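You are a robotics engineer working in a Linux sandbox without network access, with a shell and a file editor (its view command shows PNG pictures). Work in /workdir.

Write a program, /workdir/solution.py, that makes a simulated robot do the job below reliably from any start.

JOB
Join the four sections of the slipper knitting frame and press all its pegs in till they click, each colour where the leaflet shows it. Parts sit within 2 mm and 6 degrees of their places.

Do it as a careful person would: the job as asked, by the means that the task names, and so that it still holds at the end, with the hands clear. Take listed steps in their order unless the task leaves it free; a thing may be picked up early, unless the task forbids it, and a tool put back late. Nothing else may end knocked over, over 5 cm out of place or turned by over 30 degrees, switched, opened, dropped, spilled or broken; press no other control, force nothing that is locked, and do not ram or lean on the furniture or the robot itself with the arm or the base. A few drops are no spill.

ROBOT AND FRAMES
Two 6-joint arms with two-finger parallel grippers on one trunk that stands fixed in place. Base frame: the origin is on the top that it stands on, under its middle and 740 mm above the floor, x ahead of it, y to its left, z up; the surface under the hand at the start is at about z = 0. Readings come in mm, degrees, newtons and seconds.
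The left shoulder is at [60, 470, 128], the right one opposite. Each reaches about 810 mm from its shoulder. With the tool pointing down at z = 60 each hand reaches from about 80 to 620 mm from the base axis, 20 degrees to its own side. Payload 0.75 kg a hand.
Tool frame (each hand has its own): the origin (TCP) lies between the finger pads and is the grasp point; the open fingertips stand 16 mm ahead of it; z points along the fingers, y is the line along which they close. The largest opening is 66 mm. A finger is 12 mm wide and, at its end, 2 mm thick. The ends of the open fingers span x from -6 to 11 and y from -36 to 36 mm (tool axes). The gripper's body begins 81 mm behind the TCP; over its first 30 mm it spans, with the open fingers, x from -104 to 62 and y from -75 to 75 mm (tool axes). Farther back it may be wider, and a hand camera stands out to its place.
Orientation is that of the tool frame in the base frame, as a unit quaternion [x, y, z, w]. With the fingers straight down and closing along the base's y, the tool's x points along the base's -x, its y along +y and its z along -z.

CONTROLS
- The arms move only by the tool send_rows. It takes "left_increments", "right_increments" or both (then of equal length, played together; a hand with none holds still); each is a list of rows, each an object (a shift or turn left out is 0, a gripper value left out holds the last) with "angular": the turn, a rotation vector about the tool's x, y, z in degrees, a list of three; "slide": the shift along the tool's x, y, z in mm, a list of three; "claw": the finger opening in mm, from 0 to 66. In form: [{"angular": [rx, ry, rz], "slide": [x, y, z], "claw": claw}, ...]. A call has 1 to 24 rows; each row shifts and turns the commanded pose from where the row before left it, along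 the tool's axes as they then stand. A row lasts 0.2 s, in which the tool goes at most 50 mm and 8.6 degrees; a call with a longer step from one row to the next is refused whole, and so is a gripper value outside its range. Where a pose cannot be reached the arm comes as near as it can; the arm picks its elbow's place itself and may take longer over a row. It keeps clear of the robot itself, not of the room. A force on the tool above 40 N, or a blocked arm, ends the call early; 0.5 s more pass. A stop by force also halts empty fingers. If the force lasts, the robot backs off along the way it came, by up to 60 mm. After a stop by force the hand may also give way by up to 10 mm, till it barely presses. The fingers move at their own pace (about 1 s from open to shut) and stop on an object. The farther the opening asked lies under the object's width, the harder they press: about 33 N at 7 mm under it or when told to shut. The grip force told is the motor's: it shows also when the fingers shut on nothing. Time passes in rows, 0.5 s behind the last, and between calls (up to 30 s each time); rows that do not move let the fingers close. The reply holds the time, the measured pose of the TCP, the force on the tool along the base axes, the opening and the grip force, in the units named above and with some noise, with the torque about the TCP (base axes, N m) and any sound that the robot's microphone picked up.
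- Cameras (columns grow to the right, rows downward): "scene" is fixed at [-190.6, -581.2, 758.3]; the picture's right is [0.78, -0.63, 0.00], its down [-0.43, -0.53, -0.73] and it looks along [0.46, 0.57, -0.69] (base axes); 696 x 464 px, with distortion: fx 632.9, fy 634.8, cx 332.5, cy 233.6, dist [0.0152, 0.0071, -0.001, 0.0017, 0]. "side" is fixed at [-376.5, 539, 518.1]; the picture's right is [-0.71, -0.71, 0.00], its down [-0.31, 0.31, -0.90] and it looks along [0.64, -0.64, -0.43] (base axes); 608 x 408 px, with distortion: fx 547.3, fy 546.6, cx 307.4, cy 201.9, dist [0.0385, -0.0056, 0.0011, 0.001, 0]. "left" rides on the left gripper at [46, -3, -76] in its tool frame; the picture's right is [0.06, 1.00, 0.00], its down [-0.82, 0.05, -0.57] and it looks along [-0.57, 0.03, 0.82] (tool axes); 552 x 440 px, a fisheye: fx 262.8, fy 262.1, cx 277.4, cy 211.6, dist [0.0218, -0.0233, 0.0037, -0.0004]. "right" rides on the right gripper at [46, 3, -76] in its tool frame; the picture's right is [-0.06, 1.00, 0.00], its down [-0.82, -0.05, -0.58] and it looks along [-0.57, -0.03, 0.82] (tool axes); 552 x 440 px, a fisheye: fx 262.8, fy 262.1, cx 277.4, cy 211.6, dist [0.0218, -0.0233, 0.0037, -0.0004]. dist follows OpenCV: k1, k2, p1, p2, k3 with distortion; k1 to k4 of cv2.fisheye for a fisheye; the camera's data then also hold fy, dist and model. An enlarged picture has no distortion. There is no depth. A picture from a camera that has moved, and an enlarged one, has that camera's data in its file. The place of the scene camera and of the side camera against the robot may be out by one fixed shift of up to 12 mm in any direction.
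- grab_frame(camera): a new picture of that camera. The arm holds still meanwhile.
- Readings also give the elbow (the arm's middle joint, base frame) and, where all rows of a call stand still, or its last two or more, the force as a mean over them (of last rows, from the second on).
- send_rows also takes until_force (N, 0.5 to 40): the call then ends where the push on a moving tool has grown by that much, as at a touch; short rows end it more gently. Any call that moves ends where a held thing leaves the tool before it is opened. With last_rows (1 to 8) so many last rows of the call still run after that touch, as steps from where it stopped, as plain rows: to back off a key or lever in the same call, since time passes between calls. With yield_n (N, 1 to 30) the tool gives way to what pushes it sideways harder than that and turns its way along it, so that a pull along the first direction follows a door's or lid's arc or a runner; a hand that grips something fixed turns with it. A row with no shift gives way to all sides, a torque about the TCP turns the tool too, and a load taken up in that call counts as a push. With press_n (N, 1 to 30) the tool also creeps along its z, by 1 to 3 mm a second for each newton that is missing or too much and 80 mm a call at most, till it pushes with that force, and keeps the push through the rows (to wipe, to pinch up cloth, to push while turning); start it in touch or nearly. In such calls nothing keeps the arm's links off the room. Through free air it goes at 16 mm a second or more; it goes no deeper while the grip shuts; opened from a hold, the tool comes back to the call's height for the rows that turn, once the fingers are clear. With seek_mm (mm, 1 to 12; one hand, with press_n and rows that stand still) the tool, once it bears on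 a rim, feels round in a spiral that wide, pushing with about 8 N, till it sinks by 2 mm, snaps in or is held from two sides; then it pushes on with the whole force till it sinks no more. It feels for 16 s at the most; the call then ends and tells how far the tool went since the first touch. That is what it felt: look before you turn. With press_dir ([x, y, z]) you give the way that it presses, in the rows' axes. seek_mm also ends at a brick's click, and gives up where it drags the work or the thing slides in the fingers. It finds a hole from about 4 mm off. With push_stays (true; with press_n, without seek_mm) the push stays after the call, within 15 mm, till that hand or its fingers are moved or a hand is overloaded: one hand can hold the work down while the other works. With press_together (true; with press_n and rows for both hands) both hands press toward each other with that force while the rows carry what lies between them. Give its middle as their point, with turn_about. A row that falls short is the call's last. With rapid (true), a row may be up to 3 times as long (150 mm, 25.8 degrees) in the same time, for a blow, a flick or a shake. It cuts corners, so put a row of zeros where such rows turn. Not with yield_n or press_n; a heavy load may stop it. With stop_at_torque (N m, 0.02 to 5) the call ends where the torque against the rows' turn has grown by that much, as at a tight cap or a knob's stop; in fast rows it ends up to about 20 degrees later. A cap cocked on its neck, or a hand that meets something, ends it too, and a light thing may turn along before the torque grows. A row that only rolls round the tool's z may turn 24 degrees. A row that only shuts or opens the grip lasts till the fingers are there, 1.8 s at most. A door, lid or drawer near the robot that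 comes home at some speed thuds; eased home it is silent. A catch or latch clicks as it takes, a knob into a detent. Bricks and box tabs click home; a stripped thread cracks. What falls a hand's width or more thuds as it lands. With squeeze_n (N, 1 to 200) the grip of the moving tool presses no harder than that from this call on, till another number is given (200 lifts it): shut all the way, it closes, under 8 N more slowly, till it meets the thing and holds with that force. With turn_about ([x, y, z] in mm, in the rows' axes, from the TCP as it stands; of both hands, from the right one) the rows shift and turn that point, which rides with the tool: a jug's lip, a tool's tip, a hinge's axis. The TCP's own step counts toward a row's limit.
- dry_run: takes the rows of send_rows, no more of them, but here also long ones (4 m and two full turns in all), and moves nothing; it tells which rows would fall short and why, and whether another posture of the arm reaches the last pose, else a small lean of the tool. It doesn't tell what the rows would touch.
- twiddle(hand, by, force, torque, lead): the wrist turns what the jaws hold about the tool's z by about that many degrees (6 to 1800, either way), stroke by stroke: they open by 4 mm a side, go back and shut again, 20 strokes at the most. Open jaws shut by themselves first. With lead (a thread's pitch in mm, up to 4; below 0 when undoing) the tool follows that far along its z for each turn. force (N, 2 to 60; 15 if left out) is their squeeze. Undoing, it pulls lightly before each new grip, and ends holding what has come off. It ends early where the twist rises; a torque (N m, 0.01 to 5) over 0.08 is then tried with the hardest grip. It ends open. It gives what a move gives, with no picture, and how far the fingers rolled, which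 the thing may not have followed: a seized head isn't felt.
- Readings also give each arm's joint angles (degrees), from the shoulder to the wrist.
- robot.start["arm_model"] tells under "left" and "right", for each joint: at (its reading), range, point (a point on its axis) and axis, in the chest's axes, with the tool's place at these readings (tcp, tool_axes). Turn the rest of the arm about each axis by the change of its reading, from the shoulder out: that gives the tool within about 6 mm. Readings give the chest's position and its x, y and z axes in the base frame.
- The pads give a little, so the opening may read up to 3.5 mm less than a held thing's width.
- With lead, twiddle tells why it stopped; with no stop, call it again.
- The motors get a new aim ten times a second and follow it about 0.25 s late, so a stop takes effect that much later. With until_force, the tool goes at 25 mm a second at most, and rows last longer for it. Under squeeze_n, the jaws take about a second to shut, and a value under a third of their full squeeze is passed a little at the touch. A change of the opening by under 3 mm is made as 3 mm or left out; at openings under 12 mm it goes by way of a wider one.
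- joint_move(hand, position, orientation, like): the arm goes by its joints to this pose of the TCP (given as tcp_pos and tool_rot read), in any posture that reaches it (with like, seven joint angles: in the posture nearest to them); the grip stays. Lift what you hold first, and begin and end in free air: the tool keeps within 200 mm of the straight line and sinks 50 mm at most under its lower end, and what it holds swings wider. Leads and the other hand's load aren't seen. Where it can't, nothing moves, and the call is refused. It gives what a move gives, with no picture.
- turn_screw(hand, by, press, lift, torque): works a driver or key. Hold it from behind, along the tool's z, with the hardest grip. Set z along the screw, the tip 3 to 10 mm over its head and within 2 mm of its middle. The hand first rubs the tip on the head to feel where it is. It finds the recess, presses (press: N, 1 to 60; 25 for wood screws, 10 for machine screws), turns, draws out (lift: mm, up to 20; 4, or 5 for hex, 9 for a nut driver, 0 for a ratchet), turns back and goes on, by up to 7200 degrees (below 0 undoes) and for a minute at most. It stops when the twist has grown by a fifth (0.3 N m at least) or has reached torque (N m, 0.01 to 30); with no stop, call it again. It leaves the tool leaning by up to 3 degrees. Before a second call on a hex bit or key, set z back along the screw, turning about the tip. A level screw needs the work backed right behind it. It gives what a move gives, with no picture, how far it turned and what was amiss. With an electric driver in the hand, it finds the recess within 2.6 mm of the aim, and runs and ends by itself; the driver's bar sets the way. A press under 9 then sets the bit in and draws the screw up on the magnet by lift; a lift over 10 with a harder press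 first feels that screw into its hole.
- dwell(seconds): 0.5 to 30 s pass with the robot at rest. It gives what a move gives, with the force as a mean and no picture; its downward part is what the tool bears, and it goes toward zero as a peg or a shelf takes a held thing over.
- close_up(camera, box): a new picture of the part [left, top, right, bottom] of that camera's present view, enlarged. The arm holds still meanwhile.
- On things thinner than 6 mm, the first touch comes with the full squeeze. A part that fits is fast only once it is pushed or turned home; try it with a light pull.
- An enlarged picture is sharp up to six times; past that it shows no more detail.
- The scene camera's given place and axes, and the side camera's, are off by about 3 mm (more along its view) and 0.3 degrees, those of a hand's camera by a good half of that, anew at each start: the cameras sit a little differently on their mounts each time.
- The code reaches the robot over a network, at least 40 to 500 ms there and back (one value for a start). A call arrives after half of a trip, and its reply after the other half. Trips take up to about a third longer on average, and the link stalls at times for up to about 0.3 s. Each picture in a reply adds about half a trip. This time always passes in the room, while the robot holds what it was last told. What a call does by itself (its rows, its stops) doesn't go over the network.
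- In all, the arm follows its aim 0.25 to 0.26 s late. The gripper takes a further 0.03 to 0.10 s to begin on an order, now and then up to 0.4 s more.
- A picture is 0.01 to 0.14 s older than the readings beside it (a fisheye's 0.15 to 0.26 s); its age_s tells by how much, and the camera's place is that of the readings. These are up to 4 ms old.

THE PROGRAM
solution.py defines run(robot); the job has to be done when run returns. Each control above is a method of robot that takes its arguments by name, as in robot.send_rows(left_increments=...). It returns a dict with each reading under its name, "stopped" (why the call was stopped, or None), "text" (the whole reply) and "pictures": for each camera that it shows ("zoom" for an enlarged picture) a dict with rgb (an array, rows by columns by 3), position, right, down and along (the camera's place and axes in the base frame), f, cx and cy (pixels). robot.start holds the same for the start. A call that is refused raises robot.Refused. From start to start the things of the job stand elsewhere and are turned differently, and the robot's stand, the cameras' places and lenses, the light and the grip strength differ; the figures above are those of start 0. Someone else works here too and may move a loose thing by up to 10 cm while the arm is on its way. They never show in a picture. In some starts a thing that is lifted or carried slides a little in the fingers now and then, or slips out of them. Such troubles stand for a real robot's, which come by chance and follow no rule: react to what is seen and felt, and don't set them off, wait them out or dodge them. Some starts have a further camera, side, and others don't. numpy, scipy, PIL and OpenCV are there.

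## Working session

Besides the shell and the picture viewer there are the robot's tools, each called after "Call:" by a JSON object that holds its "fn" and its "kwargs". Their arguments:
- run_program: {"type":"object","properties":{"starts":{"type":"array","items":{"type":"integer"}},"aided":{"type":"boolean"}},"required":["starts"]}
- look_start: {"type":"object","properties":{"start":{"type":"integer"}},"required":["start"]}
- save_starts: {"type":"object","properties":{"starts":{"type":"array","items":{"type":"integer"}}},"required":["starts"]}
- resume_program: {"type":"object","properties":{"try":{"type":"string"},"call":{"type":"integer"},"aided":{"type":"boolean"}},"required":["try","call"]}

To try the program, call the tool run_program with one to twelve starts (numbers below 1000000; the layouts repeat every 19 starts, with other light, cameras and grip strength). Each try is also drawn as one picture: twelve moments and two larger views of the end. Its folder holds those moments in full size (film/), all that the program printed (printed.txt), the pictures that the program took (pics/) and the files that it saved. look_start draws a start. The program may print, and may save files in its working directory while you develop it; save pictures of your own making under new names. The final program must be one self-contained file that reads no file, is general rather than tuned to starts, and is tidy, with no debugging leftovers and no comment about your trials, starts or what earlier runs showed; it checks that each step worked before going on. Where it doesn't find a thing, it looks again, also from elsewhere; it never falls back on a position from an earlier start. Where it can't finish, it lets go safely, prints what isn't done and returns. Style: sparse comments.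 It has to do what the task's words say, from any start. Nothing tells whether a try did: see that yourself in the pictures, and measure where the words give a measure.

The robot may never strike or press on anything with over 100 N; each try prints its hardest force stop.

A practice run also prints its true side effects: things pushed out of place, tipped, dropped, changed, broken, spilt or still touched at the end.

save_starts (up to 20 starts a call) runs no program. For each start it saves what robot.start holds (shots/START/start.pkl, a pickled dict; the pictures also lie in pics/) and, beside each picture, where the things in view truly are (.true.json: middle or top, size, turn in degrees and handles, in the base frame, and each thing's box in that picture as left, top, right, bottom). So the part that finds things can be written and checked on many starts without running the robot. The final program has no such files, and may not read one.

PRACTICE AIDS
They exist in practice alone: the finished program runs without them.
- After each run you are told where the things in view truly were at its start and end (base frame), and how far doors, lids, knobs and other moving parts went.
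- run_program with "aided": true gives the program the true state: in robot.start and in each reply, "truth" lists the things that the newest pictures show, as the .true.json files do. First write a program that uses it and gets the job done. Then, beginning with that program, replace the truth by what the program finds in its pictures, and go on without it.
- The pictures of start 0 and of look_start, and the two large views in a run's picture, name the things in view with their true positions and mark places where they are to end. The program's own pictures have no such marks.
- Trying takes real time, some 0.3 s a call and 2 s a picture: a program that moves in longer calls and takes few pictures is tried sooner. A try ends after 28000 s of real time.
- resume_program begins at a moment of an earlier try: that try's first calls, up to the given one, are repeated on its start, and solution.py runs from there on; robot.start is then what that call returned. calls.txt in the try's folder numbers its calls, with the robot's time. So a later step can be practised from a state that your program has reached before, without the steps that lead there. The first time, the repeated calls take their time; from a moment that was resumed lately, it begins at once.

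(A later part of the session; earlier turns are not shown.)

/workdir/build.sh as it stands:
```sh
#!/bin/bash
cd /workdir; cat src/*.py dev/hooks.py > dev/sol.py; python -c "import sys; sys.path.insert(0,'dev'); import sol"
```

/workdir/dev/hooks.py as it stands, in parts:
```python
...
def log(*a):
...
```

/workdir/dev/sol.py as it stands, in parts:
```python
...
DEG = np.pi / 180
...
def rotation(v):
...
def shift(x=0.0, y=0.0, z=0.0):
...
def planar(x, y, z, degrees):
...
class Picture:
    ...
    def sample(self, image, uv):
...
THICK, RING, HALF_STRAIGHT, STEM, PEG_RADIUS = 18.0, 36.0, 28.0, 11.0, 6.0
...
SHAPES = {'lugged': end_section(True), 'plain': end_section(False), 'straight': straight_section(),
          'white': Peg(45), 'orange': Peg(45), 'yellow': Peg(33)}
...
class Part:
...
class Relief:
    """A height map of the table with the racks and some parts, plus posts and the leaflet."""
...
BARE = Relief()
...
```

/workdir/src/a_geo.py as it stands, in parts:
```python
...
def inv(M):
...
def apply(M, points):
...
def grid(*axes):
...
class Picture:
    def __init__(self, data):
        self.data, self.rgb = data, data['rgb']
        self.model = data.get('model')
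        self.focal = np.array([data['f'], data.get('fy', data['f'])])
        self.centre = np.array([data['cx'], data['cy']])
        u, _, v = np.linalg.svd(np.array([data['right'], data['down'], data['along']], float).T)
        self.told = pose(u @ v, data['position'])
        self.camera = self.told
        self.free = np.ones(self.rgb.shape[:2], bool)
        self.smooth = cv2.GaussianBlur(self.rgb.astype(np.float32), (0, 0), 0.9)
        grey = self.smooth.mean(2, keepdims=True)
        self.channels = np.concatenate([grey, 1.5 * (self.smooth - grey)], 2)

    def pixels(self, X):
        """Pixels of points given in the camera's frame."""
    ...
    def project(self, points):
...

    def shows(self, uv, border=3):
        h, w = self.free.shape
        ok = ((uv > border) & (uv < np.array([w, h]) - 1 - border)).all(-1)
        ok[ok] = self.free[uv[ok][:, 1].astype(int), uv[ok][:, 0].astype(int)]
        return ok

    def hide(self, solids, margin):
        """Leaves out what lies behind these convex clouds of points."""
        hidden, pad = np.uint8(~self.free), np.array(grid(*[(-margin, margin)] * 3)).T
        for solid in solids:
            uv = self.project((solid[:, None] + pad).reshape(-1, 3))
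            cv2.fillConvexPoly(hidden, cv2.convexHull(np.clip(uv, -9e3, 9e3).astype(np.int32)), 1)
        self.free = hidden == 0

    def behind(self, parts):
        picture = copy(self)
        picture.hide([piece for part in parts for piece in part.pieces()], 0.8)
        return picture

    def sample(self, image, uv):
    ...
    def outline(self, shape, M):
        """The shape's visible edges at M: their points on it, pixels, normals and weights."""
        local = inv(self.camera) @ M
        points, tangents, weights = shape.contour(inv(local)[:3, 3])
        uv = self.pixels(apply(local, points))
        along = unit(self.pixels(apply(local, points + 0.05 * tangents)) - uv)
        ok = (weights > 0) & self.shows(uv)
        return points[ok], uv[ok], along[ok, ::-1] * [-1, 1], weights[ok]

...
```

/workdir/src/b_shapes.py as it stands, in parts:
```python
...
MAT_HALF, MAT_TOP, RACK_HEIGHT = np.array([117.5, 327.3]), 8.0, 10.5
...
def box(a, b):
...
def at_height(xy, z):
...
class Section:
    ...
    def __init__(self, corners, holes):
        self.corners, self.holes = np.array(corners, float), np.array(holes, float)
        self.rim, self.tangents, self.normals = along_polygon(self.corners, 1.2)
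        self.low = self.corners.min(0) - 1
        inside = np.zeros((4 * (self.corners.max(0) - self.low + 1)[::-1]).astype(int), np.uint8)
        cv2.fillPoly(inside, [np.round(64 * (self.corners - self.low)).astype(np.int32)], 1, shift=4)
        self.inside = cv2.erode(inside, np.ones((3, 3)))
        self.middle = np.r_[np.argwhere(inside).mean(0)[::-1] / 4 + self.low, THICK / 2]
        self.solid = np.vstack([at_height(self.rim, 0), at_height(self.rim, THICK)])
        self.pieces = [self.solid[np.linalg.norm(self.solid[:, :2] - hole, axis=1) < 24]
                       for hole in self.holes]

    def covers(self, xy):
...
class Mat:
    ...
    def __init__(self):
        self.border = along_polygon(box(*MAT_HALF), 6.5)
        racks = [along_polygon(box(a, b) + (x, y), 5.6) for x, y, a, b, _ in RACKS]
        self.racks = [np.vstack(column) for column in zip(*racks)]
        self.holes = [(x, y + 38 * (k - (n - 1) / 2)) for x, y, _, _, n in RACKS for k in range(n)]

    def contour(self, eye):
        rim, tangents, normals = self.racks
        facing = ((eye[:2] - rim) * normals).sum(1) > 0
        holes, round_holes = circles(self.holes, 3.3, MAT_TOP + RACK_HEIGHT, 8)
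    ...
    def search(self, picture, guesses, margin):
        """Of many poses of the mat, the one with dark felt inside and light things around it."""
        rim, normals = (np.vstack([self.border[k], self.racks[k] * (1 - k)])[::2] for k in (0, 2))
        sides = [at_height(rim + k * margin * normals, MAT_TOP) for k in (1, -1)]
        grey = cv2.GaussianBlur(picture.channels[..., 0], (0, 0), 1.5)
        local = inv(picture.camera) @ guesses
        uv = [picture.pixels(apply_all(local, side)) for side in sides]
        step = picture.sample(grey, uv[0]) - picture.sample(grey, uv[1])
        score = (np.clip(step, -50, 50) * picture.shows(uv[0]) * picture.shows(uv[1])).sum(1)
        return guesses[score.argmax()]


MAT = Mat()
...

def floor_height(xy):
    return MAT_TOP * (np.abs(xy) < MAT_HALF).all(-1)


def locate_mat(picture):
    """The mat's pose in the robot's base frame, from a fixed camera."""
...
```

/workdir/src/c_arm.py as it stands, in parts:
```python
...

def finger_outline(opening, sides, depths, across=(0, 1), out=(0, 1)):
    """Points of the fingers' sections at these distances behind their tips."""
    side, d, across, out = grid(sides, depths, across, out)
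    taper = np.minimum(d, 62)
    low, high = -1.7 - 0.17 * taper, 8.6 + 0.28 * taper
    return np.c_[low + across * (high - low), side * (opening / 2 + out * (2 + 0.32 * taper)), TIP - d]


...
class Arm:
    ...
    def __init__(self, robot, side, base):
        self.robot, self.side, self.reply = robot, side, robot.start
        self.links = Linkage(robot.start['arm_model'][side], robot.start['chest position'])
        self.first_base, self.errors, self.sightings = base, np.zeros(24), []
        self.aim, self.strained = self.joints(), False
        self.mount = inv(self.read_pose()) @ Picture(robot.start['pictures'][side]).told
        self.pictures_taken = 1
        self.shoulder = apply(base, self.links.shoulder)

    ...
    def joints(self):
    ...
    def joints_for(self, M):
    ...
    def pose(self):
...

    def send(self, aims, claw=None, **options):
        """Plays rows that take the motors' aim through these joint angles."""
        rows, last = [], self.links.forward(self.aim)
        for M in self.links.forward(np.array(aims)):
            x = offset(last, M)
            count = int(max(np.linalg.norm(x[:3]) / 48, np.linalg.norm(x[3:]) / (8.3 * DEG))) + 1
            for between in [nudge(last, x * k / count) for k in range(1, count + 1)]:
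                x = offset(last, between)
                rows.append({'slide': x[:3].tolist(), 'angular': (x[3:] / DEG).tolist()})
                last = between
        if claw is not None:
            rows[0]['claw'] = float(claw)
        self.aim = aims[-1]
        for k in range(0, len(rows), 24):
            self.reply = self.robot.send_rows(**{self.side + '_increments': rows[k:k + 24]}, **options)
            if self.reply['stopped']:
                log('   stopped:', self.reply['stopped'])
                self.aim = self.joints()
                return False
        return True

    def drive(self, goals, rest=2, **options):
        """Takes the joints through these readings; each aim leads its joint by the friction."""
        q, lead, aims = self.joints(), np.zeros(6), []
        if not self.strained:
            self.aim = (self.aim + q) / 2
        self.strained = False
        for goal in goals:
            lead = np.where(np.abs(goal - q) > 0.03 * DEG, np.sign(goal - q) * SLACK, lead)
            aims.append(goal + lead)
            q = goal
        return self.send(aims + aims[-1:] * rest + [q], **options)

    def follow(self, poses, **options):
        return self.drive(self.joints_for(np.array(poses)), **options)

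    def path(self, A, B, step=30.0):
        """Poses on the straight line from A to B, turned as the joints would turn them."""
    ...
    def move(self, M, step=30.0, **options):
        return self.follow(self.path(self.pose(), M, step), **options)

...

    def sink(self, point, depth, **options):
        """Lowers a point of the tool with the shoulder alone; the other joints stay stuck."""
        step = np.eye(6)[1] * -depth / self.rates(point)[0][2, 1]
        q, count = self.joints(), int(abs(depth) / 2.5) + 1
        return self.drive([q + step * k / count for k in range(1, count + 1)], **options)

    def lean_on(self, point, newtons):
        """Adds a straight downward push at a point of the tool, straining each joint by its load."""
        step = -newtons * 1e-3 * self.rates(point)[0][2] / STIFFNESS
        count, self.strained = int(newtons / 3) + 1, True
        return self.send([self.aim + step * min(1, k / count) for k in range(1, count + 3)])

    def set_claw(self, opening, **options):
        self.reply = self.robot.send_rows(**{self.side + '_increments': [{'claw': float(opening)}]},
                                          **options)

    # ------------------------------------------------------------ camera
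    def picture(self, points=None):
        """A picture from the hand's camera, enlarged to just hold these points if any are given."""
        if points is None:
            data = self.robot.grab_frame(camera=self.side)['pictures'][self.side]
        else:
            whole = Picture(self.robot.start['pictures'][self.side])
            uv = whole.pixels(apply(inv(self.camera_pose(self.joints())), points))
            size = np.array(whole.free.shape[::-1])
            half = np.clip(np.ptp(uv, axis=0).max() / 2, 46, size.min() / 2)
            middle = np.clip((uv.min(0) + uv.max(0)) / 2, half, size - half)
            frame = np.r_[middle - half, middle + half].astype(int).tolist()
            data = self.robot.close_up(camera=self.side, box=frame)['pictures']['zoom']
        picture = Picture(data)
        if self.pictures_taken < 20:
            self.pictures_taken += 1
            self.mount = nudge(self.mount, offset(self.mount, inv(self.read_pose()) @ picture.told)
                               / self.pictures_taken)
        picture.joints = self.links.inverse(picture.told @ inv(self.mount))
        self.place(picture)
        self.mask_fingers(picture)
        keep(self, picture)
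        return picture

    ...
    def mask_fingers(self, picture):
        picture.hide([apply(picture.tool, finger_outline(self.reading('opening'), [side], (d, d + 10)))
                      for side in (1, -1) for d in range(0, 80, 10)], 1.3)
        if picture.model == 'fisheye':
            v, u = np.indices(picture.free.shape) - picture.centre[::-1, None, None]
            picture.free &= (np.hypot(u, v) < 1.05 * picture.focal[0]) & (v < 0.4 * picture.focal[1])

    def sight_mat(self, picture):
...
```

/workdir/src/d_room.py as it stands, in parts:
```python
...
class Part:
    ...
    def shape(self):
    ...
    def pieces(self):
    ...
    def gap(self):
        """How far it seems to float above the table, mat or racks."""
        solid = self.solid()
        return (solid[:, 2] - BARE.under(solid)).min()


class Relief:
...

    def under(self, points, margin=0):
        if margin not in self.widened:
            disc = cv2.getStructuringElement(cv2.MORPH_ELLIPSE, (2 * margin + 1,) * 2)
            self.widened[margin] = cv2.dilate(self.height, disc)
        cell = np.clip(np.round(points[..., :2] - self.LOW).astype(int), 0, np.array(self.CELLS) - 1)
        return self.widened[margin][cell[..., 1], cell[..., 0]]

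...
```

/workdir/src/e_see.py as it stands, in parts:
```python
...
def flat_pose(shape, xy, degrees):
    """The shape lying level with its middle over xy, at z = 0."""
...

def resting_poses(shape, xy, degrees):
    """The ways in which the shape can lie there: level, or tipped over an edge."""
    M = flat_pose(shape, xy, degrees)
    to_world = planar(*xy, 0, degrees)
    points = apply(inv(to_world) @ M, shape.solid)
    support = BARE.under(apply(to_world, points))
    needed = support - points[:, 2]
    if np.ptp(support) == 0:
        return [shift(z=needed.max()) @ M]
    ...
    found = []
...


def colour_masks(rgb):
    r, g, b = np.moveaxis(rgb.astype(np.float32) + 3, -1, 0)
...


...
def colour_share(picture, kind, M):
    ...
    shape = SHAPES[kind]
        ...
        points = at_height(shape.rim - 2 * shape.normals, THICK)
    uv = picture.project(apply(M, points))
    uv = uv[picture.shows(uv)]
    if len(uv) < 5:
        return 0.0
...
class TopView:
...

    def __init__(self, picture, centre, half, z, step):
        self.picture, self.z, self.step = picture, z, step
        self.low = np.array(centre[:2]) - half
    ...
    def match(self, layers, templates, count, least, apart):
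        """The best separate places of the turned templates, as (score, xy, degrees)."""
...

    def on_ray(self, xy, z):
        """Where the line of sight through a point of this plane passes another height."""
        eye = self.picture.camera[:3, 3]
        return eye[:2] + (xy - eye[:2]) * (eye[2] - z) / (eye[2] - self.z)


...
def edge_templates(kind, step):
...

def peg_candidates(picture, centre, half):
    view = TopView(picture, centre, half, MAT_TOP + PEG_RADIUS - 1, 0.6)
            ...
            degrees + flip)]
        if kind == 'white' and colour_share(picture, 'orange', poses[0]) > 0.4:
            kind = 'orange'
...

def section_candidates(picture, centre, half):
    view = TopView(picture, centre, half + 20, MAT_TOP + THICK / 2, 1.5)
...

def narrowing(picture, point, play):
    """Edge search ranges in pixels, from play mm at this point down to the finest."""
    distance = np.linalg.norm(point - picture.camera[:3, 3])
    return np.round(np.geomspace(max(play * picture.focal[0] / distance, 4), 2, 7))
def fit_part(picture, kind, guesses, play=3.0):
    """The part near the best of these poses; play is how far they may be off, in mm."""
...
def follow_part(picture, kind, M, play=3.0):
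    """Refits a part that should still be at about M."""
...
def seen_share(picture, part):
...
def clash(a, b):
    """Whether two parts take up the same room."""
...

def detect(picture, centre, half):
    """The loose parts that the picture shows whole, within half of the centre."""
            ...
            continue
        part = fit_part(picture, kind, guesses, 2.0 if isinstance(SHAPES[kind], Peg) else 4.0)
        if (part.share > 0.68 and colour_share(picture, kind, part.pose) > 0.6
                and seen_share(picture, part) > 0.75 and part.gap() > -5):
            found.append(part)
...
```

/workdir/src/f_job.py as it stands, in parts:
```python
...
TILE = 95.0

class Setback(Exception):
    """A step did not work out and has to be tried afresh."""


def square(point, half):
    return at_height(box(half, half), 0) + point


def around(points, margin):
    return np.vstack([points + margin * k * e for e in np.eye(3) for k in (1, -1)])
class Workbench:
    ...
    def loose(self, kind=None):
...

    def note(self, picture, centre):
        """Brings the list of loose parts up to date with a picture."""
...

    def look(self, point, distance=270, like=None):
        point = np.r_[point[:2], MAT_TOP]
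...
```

View /workdir/v/b.png

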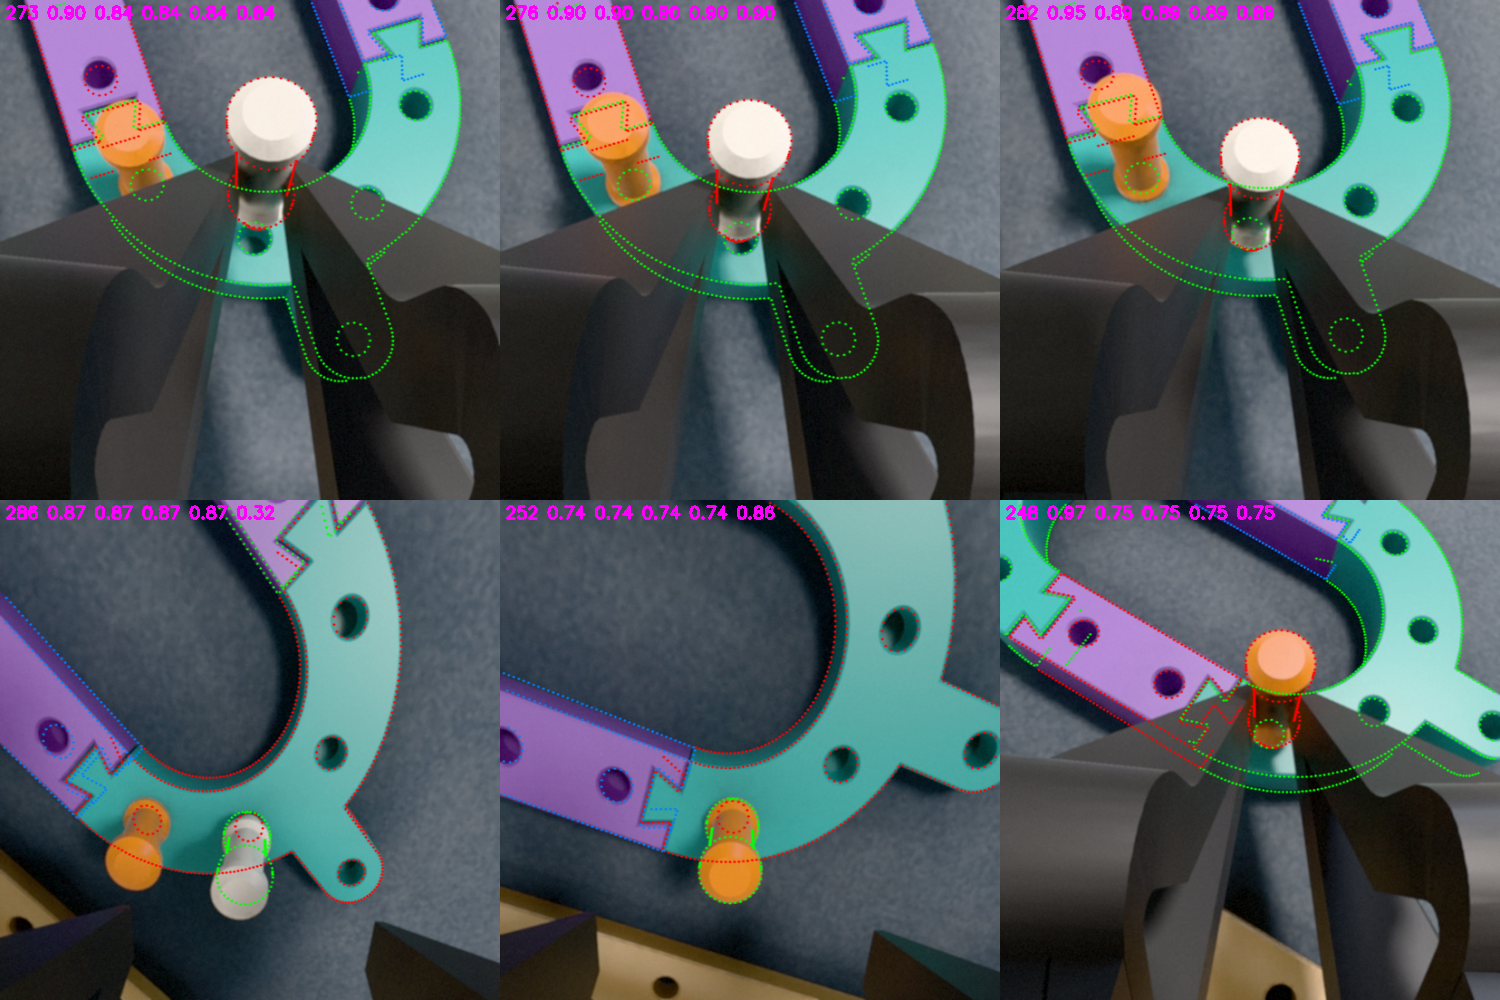

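View /workdir/v/a.png

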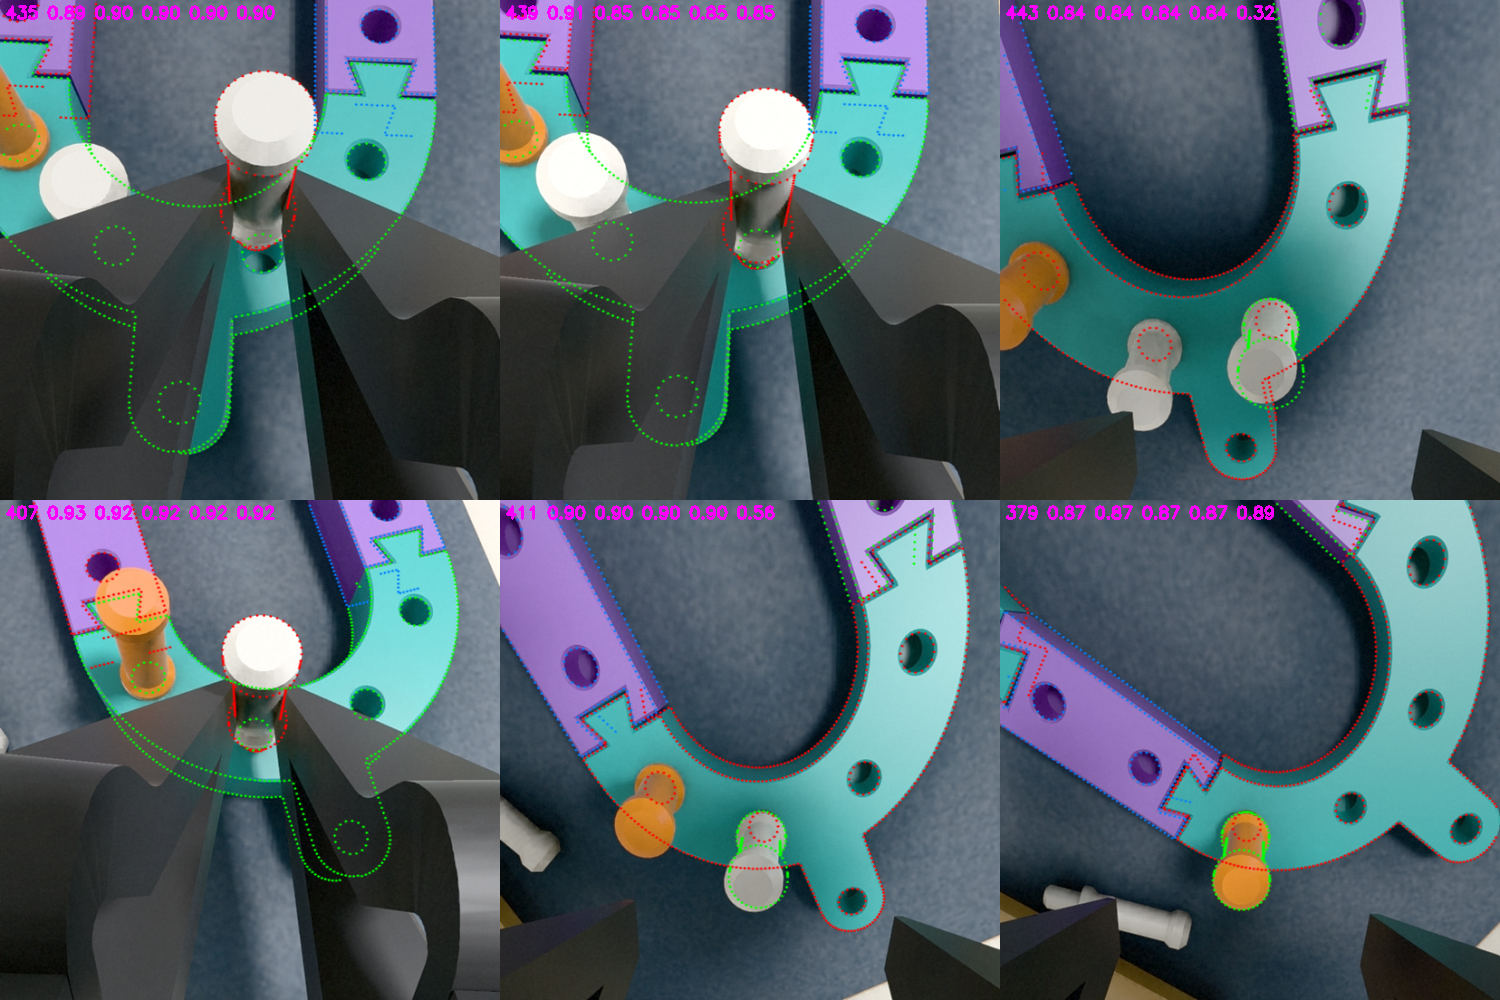

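```bash
cd /workdir; mkdir -p ck/src_016; cp src/*.py ck/src_016/; python - <<'EOF'
import re
def sub(f,a,b,n=1):
    s=open(f).read(); assert s.count(a)>=1,(f,a); assert n!=1 or s.count(a)==1,(f,a,s.count(a)); open(f,'w').write(s.replace(a,b))
A='src/a_geo.py'
sub(A,"        self.free = np.ones(self.rgb.shape[:2], bool)\n","""        self.size = np.array(self.rgb.shape[1::-1])
        self.cover = np.full(self.rgb.shape[:2], -np.inf, np.float32)
""")
sub(A,'''    def shows(self, uv, border=3):
        h, w = self.free.shape
        ok = ((uv > border) & (uv < np.array([w, h]) - 1 - border)).all(-1)
        ok[ok] = self.free[uv[ok][:, 1].astype(int), uv[ok][:, 0].astype(int)]
        return ok

    def hide(self, solids, margin):
        """Leaves out what lies behind these convex clouds of points."""
        hidden, pad = np.uint8(~self.free), np.array(grid(*[(-margin, margin)] * 3)).T
        for solid in solids:
            uv = self.project((solid[:, None] + pad).reshape(-1, 3))
            cv2.fillConvexPoly(hidden, cv2.convexHull(np.clip(uv, -9e3, 9e3).astype(np.int32)), 1)
        self.free = hidden == 0

    def behind(self, parts):
        picture = copy(self)
        picture.hide([piece for part in parts for piece in part.pieces()], 0.8)
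        return picture
''','''    def shows(self, uv, z):
        """Whether points of height z at these pixels are in view and not hidden."""
        cell = np.clip(uv, 0, self.size - 1).astype(int)
        return ((uv > 3) & (uv < self.size - 4)).all(-1) & (z > self.cover[cell[..., 1], cell[..., 0]])

    def sees(self, points):
        return self.shows(self.project(points), points[..., 2])

    def hide(self, solids, margin):
        """Leaves out what lies behind and below these convex clouds of points."""
        cover, pad = np.full_like(self.cover, -np.inf), np.array(grid(*[(-margin, margin)] * 3)).T
        for solid in sorted(solids, key=lambda solid: solid[:, 2].max()):
            X = apply(inv(self.camera), (solid[:, None] + pad).reshape(-1, 3))
            if X[:, 2].max() > 5:
                hull = cv2.convexHull(np.clip(self.pixels(X), -9e3, 9e3).astype(np.int32))
                cv2.fillConvexPoly(cover, hull, float(solid[:, 2].max()))
        self.cover = np.maximum(self.cover, cover)

    def behind(self, parts):
        """The same picture without what the racks and these parts hide."""
        picture = copy(self)
        picture.hide(MAT.rack_tops + [piece for part in parts for piece in part.pieces()], 0.8)
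        return picture
''')
sub(A,"ok = (weights > 0) & self.shows(uv)","ok = (weights > 0) & self.shows(uv, apply(M, points)[:, 2])")
B='src/b_shapes.py'
sub(B,'''        self.pieces = [self.solid[np.linalg.norm(self.solid[:, :2] - hole, axis=1) < 24]
                       for hole in self.holes]
''','''        self.pieces = [self.solid[np.linalg.norm(self.solid[:, :2] - seed, axis=1) < 16]
                       for seed in (self.rim - 10 * self.normals)[::10]]
''')
sub(B,"for k in range(n)]\n\n    def contour","""for k in range(n)]
        self.rack_tops = [at_height(box(a, b / n) + (x, y + b / n * (2 * k + 1 - n)), MAT_TOP + RACK_HEIGHT)
                          for x, y, a, b, n in RACKS for k in range(n)]

    def contour""")
sub(B,"picture.shows(uv[0]) * picture.shows(uv[1])","picture.shows(uv[0], 0) * picture.shows(uv[1], 0)")
sub(B,'''def floor_height(xy):
    return MAT_TOP * (np.abs(xy) < MAT_HALF).all(-1)


''','')
C='src/c_arm.py'
sub(C,'''def finger_outline(''','''class Setback(Exception):
    """A step did not work out and has to be tried afresh."""


class Stopped(Setback):
    """A move ended early, by force or because the held part left the fingers."""


def finger_outline(''')
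sub(C,"self.aim, self.strained = self.joints(), False","self.aim, self.strained, self.clicks = self.joints(), False, 0")
sub(C,'''    def send(self, aims, claw=None, **options):''','''    def play(self, rows):
        self.reply = self.robot.send_rows(**{self.side + '_increments': rows})
        self.clicks += any(sound in str(self.reply.get('heard')) for sound in ('snap', 'click'))
        if self.reply['stopped']:
            self.aim = self.joints()
            raise Stopped(self.reply['stopped'])

    def send(self, aims, claw=None):''')
sub(C,'''            self.reply = self.robot.send_rows(**{self.side + '_increments': rows[k:k + 24]}, **options)
            if self.reply['stopped']:
                log('   stopped:', self.reply['stopped'])
                self.aim = self.joints()
                return False
        return True
''','''            self.play(rows[k:k + 24])
''')
sub(C,"def drive(self, goals, rest=2, **options):","def drive(self, goals, rest=2, claw=None):")
sub(C,"return self.send(aims + aims[-1:] * rest + [q], **options)","self.send(aims + aims[-1:] * rest + [q], claw)")
sub(C,"return self.drive(self.joints_for(np.array(poses)), **options)","self.drive(self.joints_for(np.array(poses)), **options)")
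sub(C,"return self.follow(self.path(self.pose(), M, step), **options)","self.follow(self.path(self.pose(), M, step), **options)")
sub(C,"def sink(self, point, depth, **options):","def sink(self, point, depth):")
sub(C,"return self.drive([q + step * k / count for k in range(1, count + 1)], **options)","self.drive([q + step * k / count for k in range(1, count + 1)])")
sub(C,"return self.send([self.aim + step","self.send([self.aim + step")
sub(C,'''    def set_claw(self, opening, **options):
        self.reply = self.robot.send_rows(**{self.side + '_increments': [{'claw': float(opening)}]},
                                          **options)
''','''    def set_claw(self, opening):
        self.play([{'claw': float(opening)}])
''')
sub(C,'''            size = np.array(whole.free.shape[::-1])
            half = np.clip(np.ptp(uv, axis=0).max() / 2, 46, size.min() / 2)
            middle = np.clip((uv.min(0) + uv.max(0)) / 2, half, size - half)
''','''            half = np.clip(np.ptp(uv, axis=0).max() / 2, 46, whole.size.min() / 2)
            middle = np.clip((uv.min(0) + uv.max(0)) / 2, half, whole.size - half)
''')
sub(C,'''            v, u = np.indices(picture.free.shape) - picture.centre[::-1, None, None]
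            picture.free &= (np.hypot(u, v) < 1.05 * picture.focal[0]) & (v < 0.4 * picture.focal[1])
''','''            v, u = np.indices(picture.cover.shape) - picture.centre[::-1, None, None]
            picture.cover[(np.hypot(u, v) > 1.05 * picture.focal[0]) | (v > 0.4 * picture.focal[1])] = np.inf
''')
D='src/d_room.py'
sub(D,'''        return (solid[:, 2] - BARE.under(solid)).min()''','''        return (solid[:, 2] - BARE.under(solid, -3)).min()''')
sub(D,'''    def under(self, points, margin=0):
        if margin not in self.widened:
            disc = cv2.getStructuringElement(cv2.MORPH_ELLIPSE, (2 * margin + 1,) * 2)
            self.widened[margin] = cv2.dilate(self.height, disc)
''','''    def under(self, points, margin=0):
        """The greatest height within the margin of each point; the least if the margin is below 0."""
        if margin not in self.widened:
            disc = cv2.getStructuringElement(cv2.MORPH_ELLIPSE, (2 * abs(margin) + 1,) * 2)
            self.widened[margin] = (cv2.erode if margin < 0 else cv2.dilate)(self.height, disc)
''')
F='src/f_job.py'
sub(F,'''class Setback(Exception):
    """A step did not work out and has to be tried afresh."""


''','')
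EOF
grep -n "shows(\|\.free\|floor_height" src/*.py dev/dv.py dev/hooks.py
```

```text
src/a_geo.py:140:    def shows(self, uv, z):
src/a_geo.py:146:        return self.shows(self.project(points), points[..., 2])
src/a_geo.py:191:        ok = (weights > 0) & self.shows(uv, apply(M, points)[:, 2])
src/b_shapes.py:207:        score = (np.clip(step, -50, 50) * picture.shows(uv[0], 0) * picture.shows(uv[1], 0)).sum(1)
src/e_see.py:63:    uv = uv[picture.shows(uv)]
src/e_see.py:77:        self.seen = picture.shows(self.uv)
src/e_see.py:141:        xy = view.on_ray(xy, floor_height(xy) + PEG_RADIUS)
src/e_see.py:158:                xy = view.on_ray(xy, floor_height(xy) + THICK / 2)
src/e_see.py:197:    return picture.shows(picture.project(part.solid())).mean()
src/h_build.py:81:                spots, costs = self.free_spots(grasp.part, grasp.arm)
src/h_build.py:129:            spots, costs = self.free_spots(part, arm)
```

```bash
cd /workdir; cat > dev/sub.py <<'EOF'
def sub(f,a,b,n=1):
    f='/workdir/src/'+f if not f.startswith(('/','src','dev')) else f
    s=open(f).read(); assert s.count(a)>=1,(f,a); assert n!=1 or s.count(a)==1,(f,a,s.count(a)); open(f,'w').write(s.replace(a,b))
def between(f,a,b,new):
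    f='/workdir/src/'+f
    s=open(f).read(); assert s.count(a)==1,(f,a,s.count(a)); i=s.index(a); j=s.index(b,i+1) if b else len(s); open(f,'w').write(s[:i]+new+s[j:])
EOF
PYTHONPATH=dev python - <<'EOF'
from sub import *
E='e_see.py'
between(E,'def resting_poses','def colour_masks','''def resting_poses(shape, xy, degrees, ground):
    """The ways in which the shape can lie there: level, or tipped over an edge."""
    M = flat_pose(shape, xy, degrees)
    to_world = planar(*xy, 0, degrees)
    points = apply(inv(to_world) @ M, shape.solid)
    support = ground.under(apply(to_world, points), -2)
    needed = support - points[:, 2]
    if np.ptp(support) == 0:
        return [shift(z=needed.max()) @ M]
    pitch, roll = (0.7, 0) if isinstance(shape, Peg) else (0.4, 0.4)
    found = []
    for dx, dy in [(0, 0), (6, 0), (-6, 0), (0, 6), (0, -6)]:
        z, a, b = linprog([1, dx, dy], -np.c_[np.ones(len(points)), points[:, :2]], -needed,
                          bounds=[(None, None), (-pitch, pitch), (-roll, roll)]).x
        if all(abs(a - a0) + abs(b - b0) > 0.05 for a0, b0, _ in found):
            tipped = pose(rotation(np.arctan([b, -a, 0])), z * UP)
            found.append((a, b, to_world @ tipped @ inv(to_world) @ M))
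    return [M for _, _, M in found]


''')
sub(E,'''    uv = picture.project(apply(M, points))
    uv = uv[picture.shows(uv)]
''','''    points = apply(M, points)
    uv = picture.project(points)[picture.sees(points)]
''')
sub(E,'''    def __init__(self, picture, centre, half, z, step):
        self.picture, self.z, self.step = picture, z, step''','''    def __init__(self, picture, centre, half, z, step):
        self.picture, self.z, self.step = picture, z, step''')
sub(E,"self.seen = picture.shows(self.uv)","self.seen = picture.shows(self.uv, 2 * THICK)")
sub(E,'''    def on_ray(self, xy, z):
        """Where the line of sight through a point of this plane passes another height."""
        eye = self.picture.camera[:3, 3]
        return eye[:2] + (xy - eye[:2]) * (eye[2] - z) / (eye[2] - self.z)
''','''    def places(self, xy, rise, ground):
        """Where on the line of sight through a point of this plane a middle may be, rise above the ground."""
        eye, low, high = self.picture.camera[:3, 3], ground.under(xy, -8), ground.under(xy, 12)
        levels = np.linspace(low, high, 3) if high - low > RACK_HEIGHT + 1 else [ground.under(xy)]
        return [eye[:2] + (xy - eye[:2]) * (eye[2] - z - rise) / (eye[2] - self.z) for z in levels]
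''')
sub(E,"def peg_candidates(picture, centre, half):","def peg_candidates(picture, centre, half, ground):")
between(E,"        xy = view.on_ray(xy, floor_height(xy) + PEG_RADIUS)","        if kind == 'white' and","""        back = -5 * np.array([np.cos(degrees * DEG), np.sin(degrees * DEG)])
        poses = [M for place in view.places(xy, PEG_RADIUS, ground) for flip in (0, 1)
                 for M in resting_poses(SHAPES[kind], place + flip * back, degrees + 180 * flip, ground)]
""")
sub(E,"def section_candidates(picture, centre, half):","def section_candidates(picture, centre, half, ground):")
between(E,"                xy = view.on_ray(xy, floor_height(xy) + THICK / 2)","\n\ndef narrowing","""                yield kind, [M for place in view.places(xy, THICK / 2, ground) for a in (0, -7, 7)
                             for M in resting_poses(SHAPES[kind], place, degrees + a, ground)]
""")
sub(E,"return picture.shows(picture.project(part.solid())).mean()","return picture.sees(part.solid()).mean()")
between(E,"def detect(","        part = fit_part(picture, kind, guesses, 2.0",'''def detect(picture, centre, half, fixed=()):
    """The loose parts that the picture shows whole, within half of the centre."""
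    found, ground = [], Relief([part for part in fixed if not part.is_peg]) if fixed else BARE
    picture = picture.behind(fixed)
    for kind, guesses in [*section_candidates(picture, centre, half, ground),
                          *peg_candidates(picture, centre, half, ground)]:
        guesses = [M for M in guesses if seen_share(picture, Part(kind, M)) > 0.6
                   and not any(clash(Part(kind, M), part) for part in fixed)]
        if not guesses:
            continue
''')
sub(E,"seen_share(picture, part) > 0.75 and part.gap() > -5","seen_share(picture, part) > 0.65 and part.gap() > -5")
EOF
sed -n 135,175p src/e_see.py
```

```text
    layers = [cv2.GaussianBlur(part.astype(np.float32), (0, 0), 0.7) for part in (doubled.real, doubled.imag)]
    found = [('white', *hit) for hit in view.match(layers, edge_templates('white', 0.6), 14, 0.17, 8)]
    yellow = (colour_masks(picture.sample(picture.smooth, view.uv))['yellow'] & view.seen).astype(np.uint8)
    yellow = cv2.dilate(cv2.erode(yellow, np.ones((6, 6))), np.ones((40, 40)))
    if yellow.any():
        found += [('yellow', *hit) for hit in
                  view.match([layer * yellow for layer in layers], edge_templates('yellow', 0.6), 3, 0.15, 5)]
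    for kind, score, xy, degrees in found:
        back = -5 * np.array([np.cos(degrees * DEG), np.sin(degrees * DEG)])
        poses = [M for place in view.places(xy, PEG_RADIUS, ground) for flip in (0, 1)
                 for M in resting_poses(SHAPES[kind], place + flip * back, degrees + 180 * flip, ground)]
        if kind == 'white' and colour_share(picture, 'orange', poses[0]) > 0.4:
            kind = 'orange'
        if colour_share(picture, kind, poses[0]) > 0.4:
            yield kind, poses


def section_candidates(picture, centre, half, ground):
    view = TopView(picture, centre, half + 20, MAT_TOP + THICK / 2, 1.5)
    masks = colour_masks(picture.sample(picture.smooth, view.uv))
    for kind in ('lugged', 'plain', 'straight'):
        layer = (masks[colour_of(kind)] & view.seen).astype(np.float32)
        if layer.sum() > 200:
            for score, xy, degrees in view.match([layer], area_templates(kind, 1.5), 3, 0.45, 14):
                yield kind, [M for place in view.places(xy, THICK / 2, ground) for a in (0, -7, 7)
                             for M in resting_poses(SHAPES[kind], place, degrees + a, ground)]


def narrowing(picture, point, play):
    """Edge search ranges in pixels, from play mm at this point down to the finest."""
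    distance = np.linalg.norm(point - picture.camera[:3, 3])
    return np.round(np.geomspace(max(play * picture.focal[0] / distance, 4), 2, 7))


def fit_part(picture, kind, guesses, play=3.0):
    """The part near the best of these poses; play is how far they may be off, in mm."""
    shape = SHAPES[kind]
    spread = PEG_SPREAD if isinstance(shape, Peg) else SECTION_SPREAD
    reaches = narrowing(picture, apply(guesses[0], shape.middle), play)
    best = None
    for guess in guesses:
```

```bash
cd /workdir; PYTHONPATH=dev python - <<'EOF'
from sub import *
E='e_see.py'
between(E,"    found = [('white', *hit) for hit in view.match","def section_candidates","""    found = [('white', *hit) for hit in view.match(layers, edge_templates('white', 0.6), 22, 0.17, 8)]
    masks = colour_masks(picture.sample(picture.smooth, view.uv))
    yellow = cv2.dilate(cv2.erode(np.uint8(masks['yellow'] & view.seen), np.ones((6, 6))), np.ones((40, 40)))
    if yellow.any():
        found += [('yellow', *hit) for hit in
                  view.match([layer * yellow for layer in layers], edge_templates('yellow', 0.6), 3, 0.15, 5)]
    for kind, score, xy, degrees in found:
        axis = np.array([np.cos(degrees * DEG), np.sin(degrees * DEG)])
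        spine = xy + np.arange(-7, 13)[:, None] * axis
        if kind == 'white' and view.share(masks['orange'], spine) > 0.4:
            kind = 'orange'
        if view.share(masks[kind], spine) > 0.4:
            yield kind, [M for place in view.places(xy, PEG_RADIUS, ground) for flip in (0, 1) for M in
                         resting_poses(SHAPES[kind], place - 5 * flip * axis, degrees + 180 * flip, ground)]


""")
sub(E,"    def places(self","""    def share(self, mask, xy):
        u, v = np.clip((xy - self.low) / self.step, 0, len(mask) - 1).astype(int).T
        return mask[v, u].mean()

    def places(self""")
F='f_job.py'
between(F,"    def note(self","    def look(self",'''    def note(self, picture, centre, half=TILE + 15):
        """Brings the list of loose parts up to date with a picture."""
        fixed = [part for part in self.parts if part.fitted]
        found, picture = detect(picture, centre, half, fixed), picture.behind(fixed)
        for old in self.loose():
            if (seen_share(picture, old) > 0.9 and not any(clash(new, old) for new in found)
                    and follow_part(picture, old.kind, old.pose).share < 0.5):
                log('   gone', old.kind, old.middle)
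                self.parts.remove(old)
        for new in found:
            rivals = [old for old in self.parts if clash(new, old)]
            if all(new.share > old.share - 0.1 and not old.fitted for old in rivals):
                new.failures = max([0] + [old.failures for old in rivals])
                self.parts = [p for p in self.parts if p not in rivals] + [new]

''')
EOF
./build.sh; ls dev; sed -n 1,40p dev/t14.py
```

```text
__pycache__
a1.py
a2.py
ba.py
ba4.pkl
bb4.pkl
c1.py
c2.py
dv.py
ex.py
g1.py
g2.py
g3.pkl
g3.py
hooks.py
k1.pkl
k1.py
k2.py
lib0.py
m1.py
mont.py
s1.py
s2.py
sol.py
sub.py
t1.py
t10.py
t11.py
t12.py
t13.py
t14.py
t2.py
t3.py
t4.py
t5.py
t6.py
t7.py
t8.py
t9.py
vis0.py
vw.py
from dv import *
import time
old,n,start=pickle.load(open('../runs/011_start0/ck_0096.pkl','rb'))
class R: pass
r=R();r.start=start
job=Builder(r)
for a,b in zip(job.arms,old.arms): a.errors=b.errors;a.first_base=b.first_base;a.reply=b.reply
job.parts=[Part(p.kind,upright_peg(p.pose) if p.is_peg else p.pose,p.share) for p in old.parts]
t=time.time();job.choose_site();print(time.time()-t)
for p in job.parts:
    t=time.time();g=job.best_grasp(job.main,p,fitting_holds(p));t1=time.time();m=job.moving_grasp([p])
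    print(p.kind,p.middle,'direct',g and round(g.cost,1),'move',m and (m.arm.side,round(m.cost,1),m.goal[:2,3]),round(t1-t,2),round(time.time()-t1,2))
```

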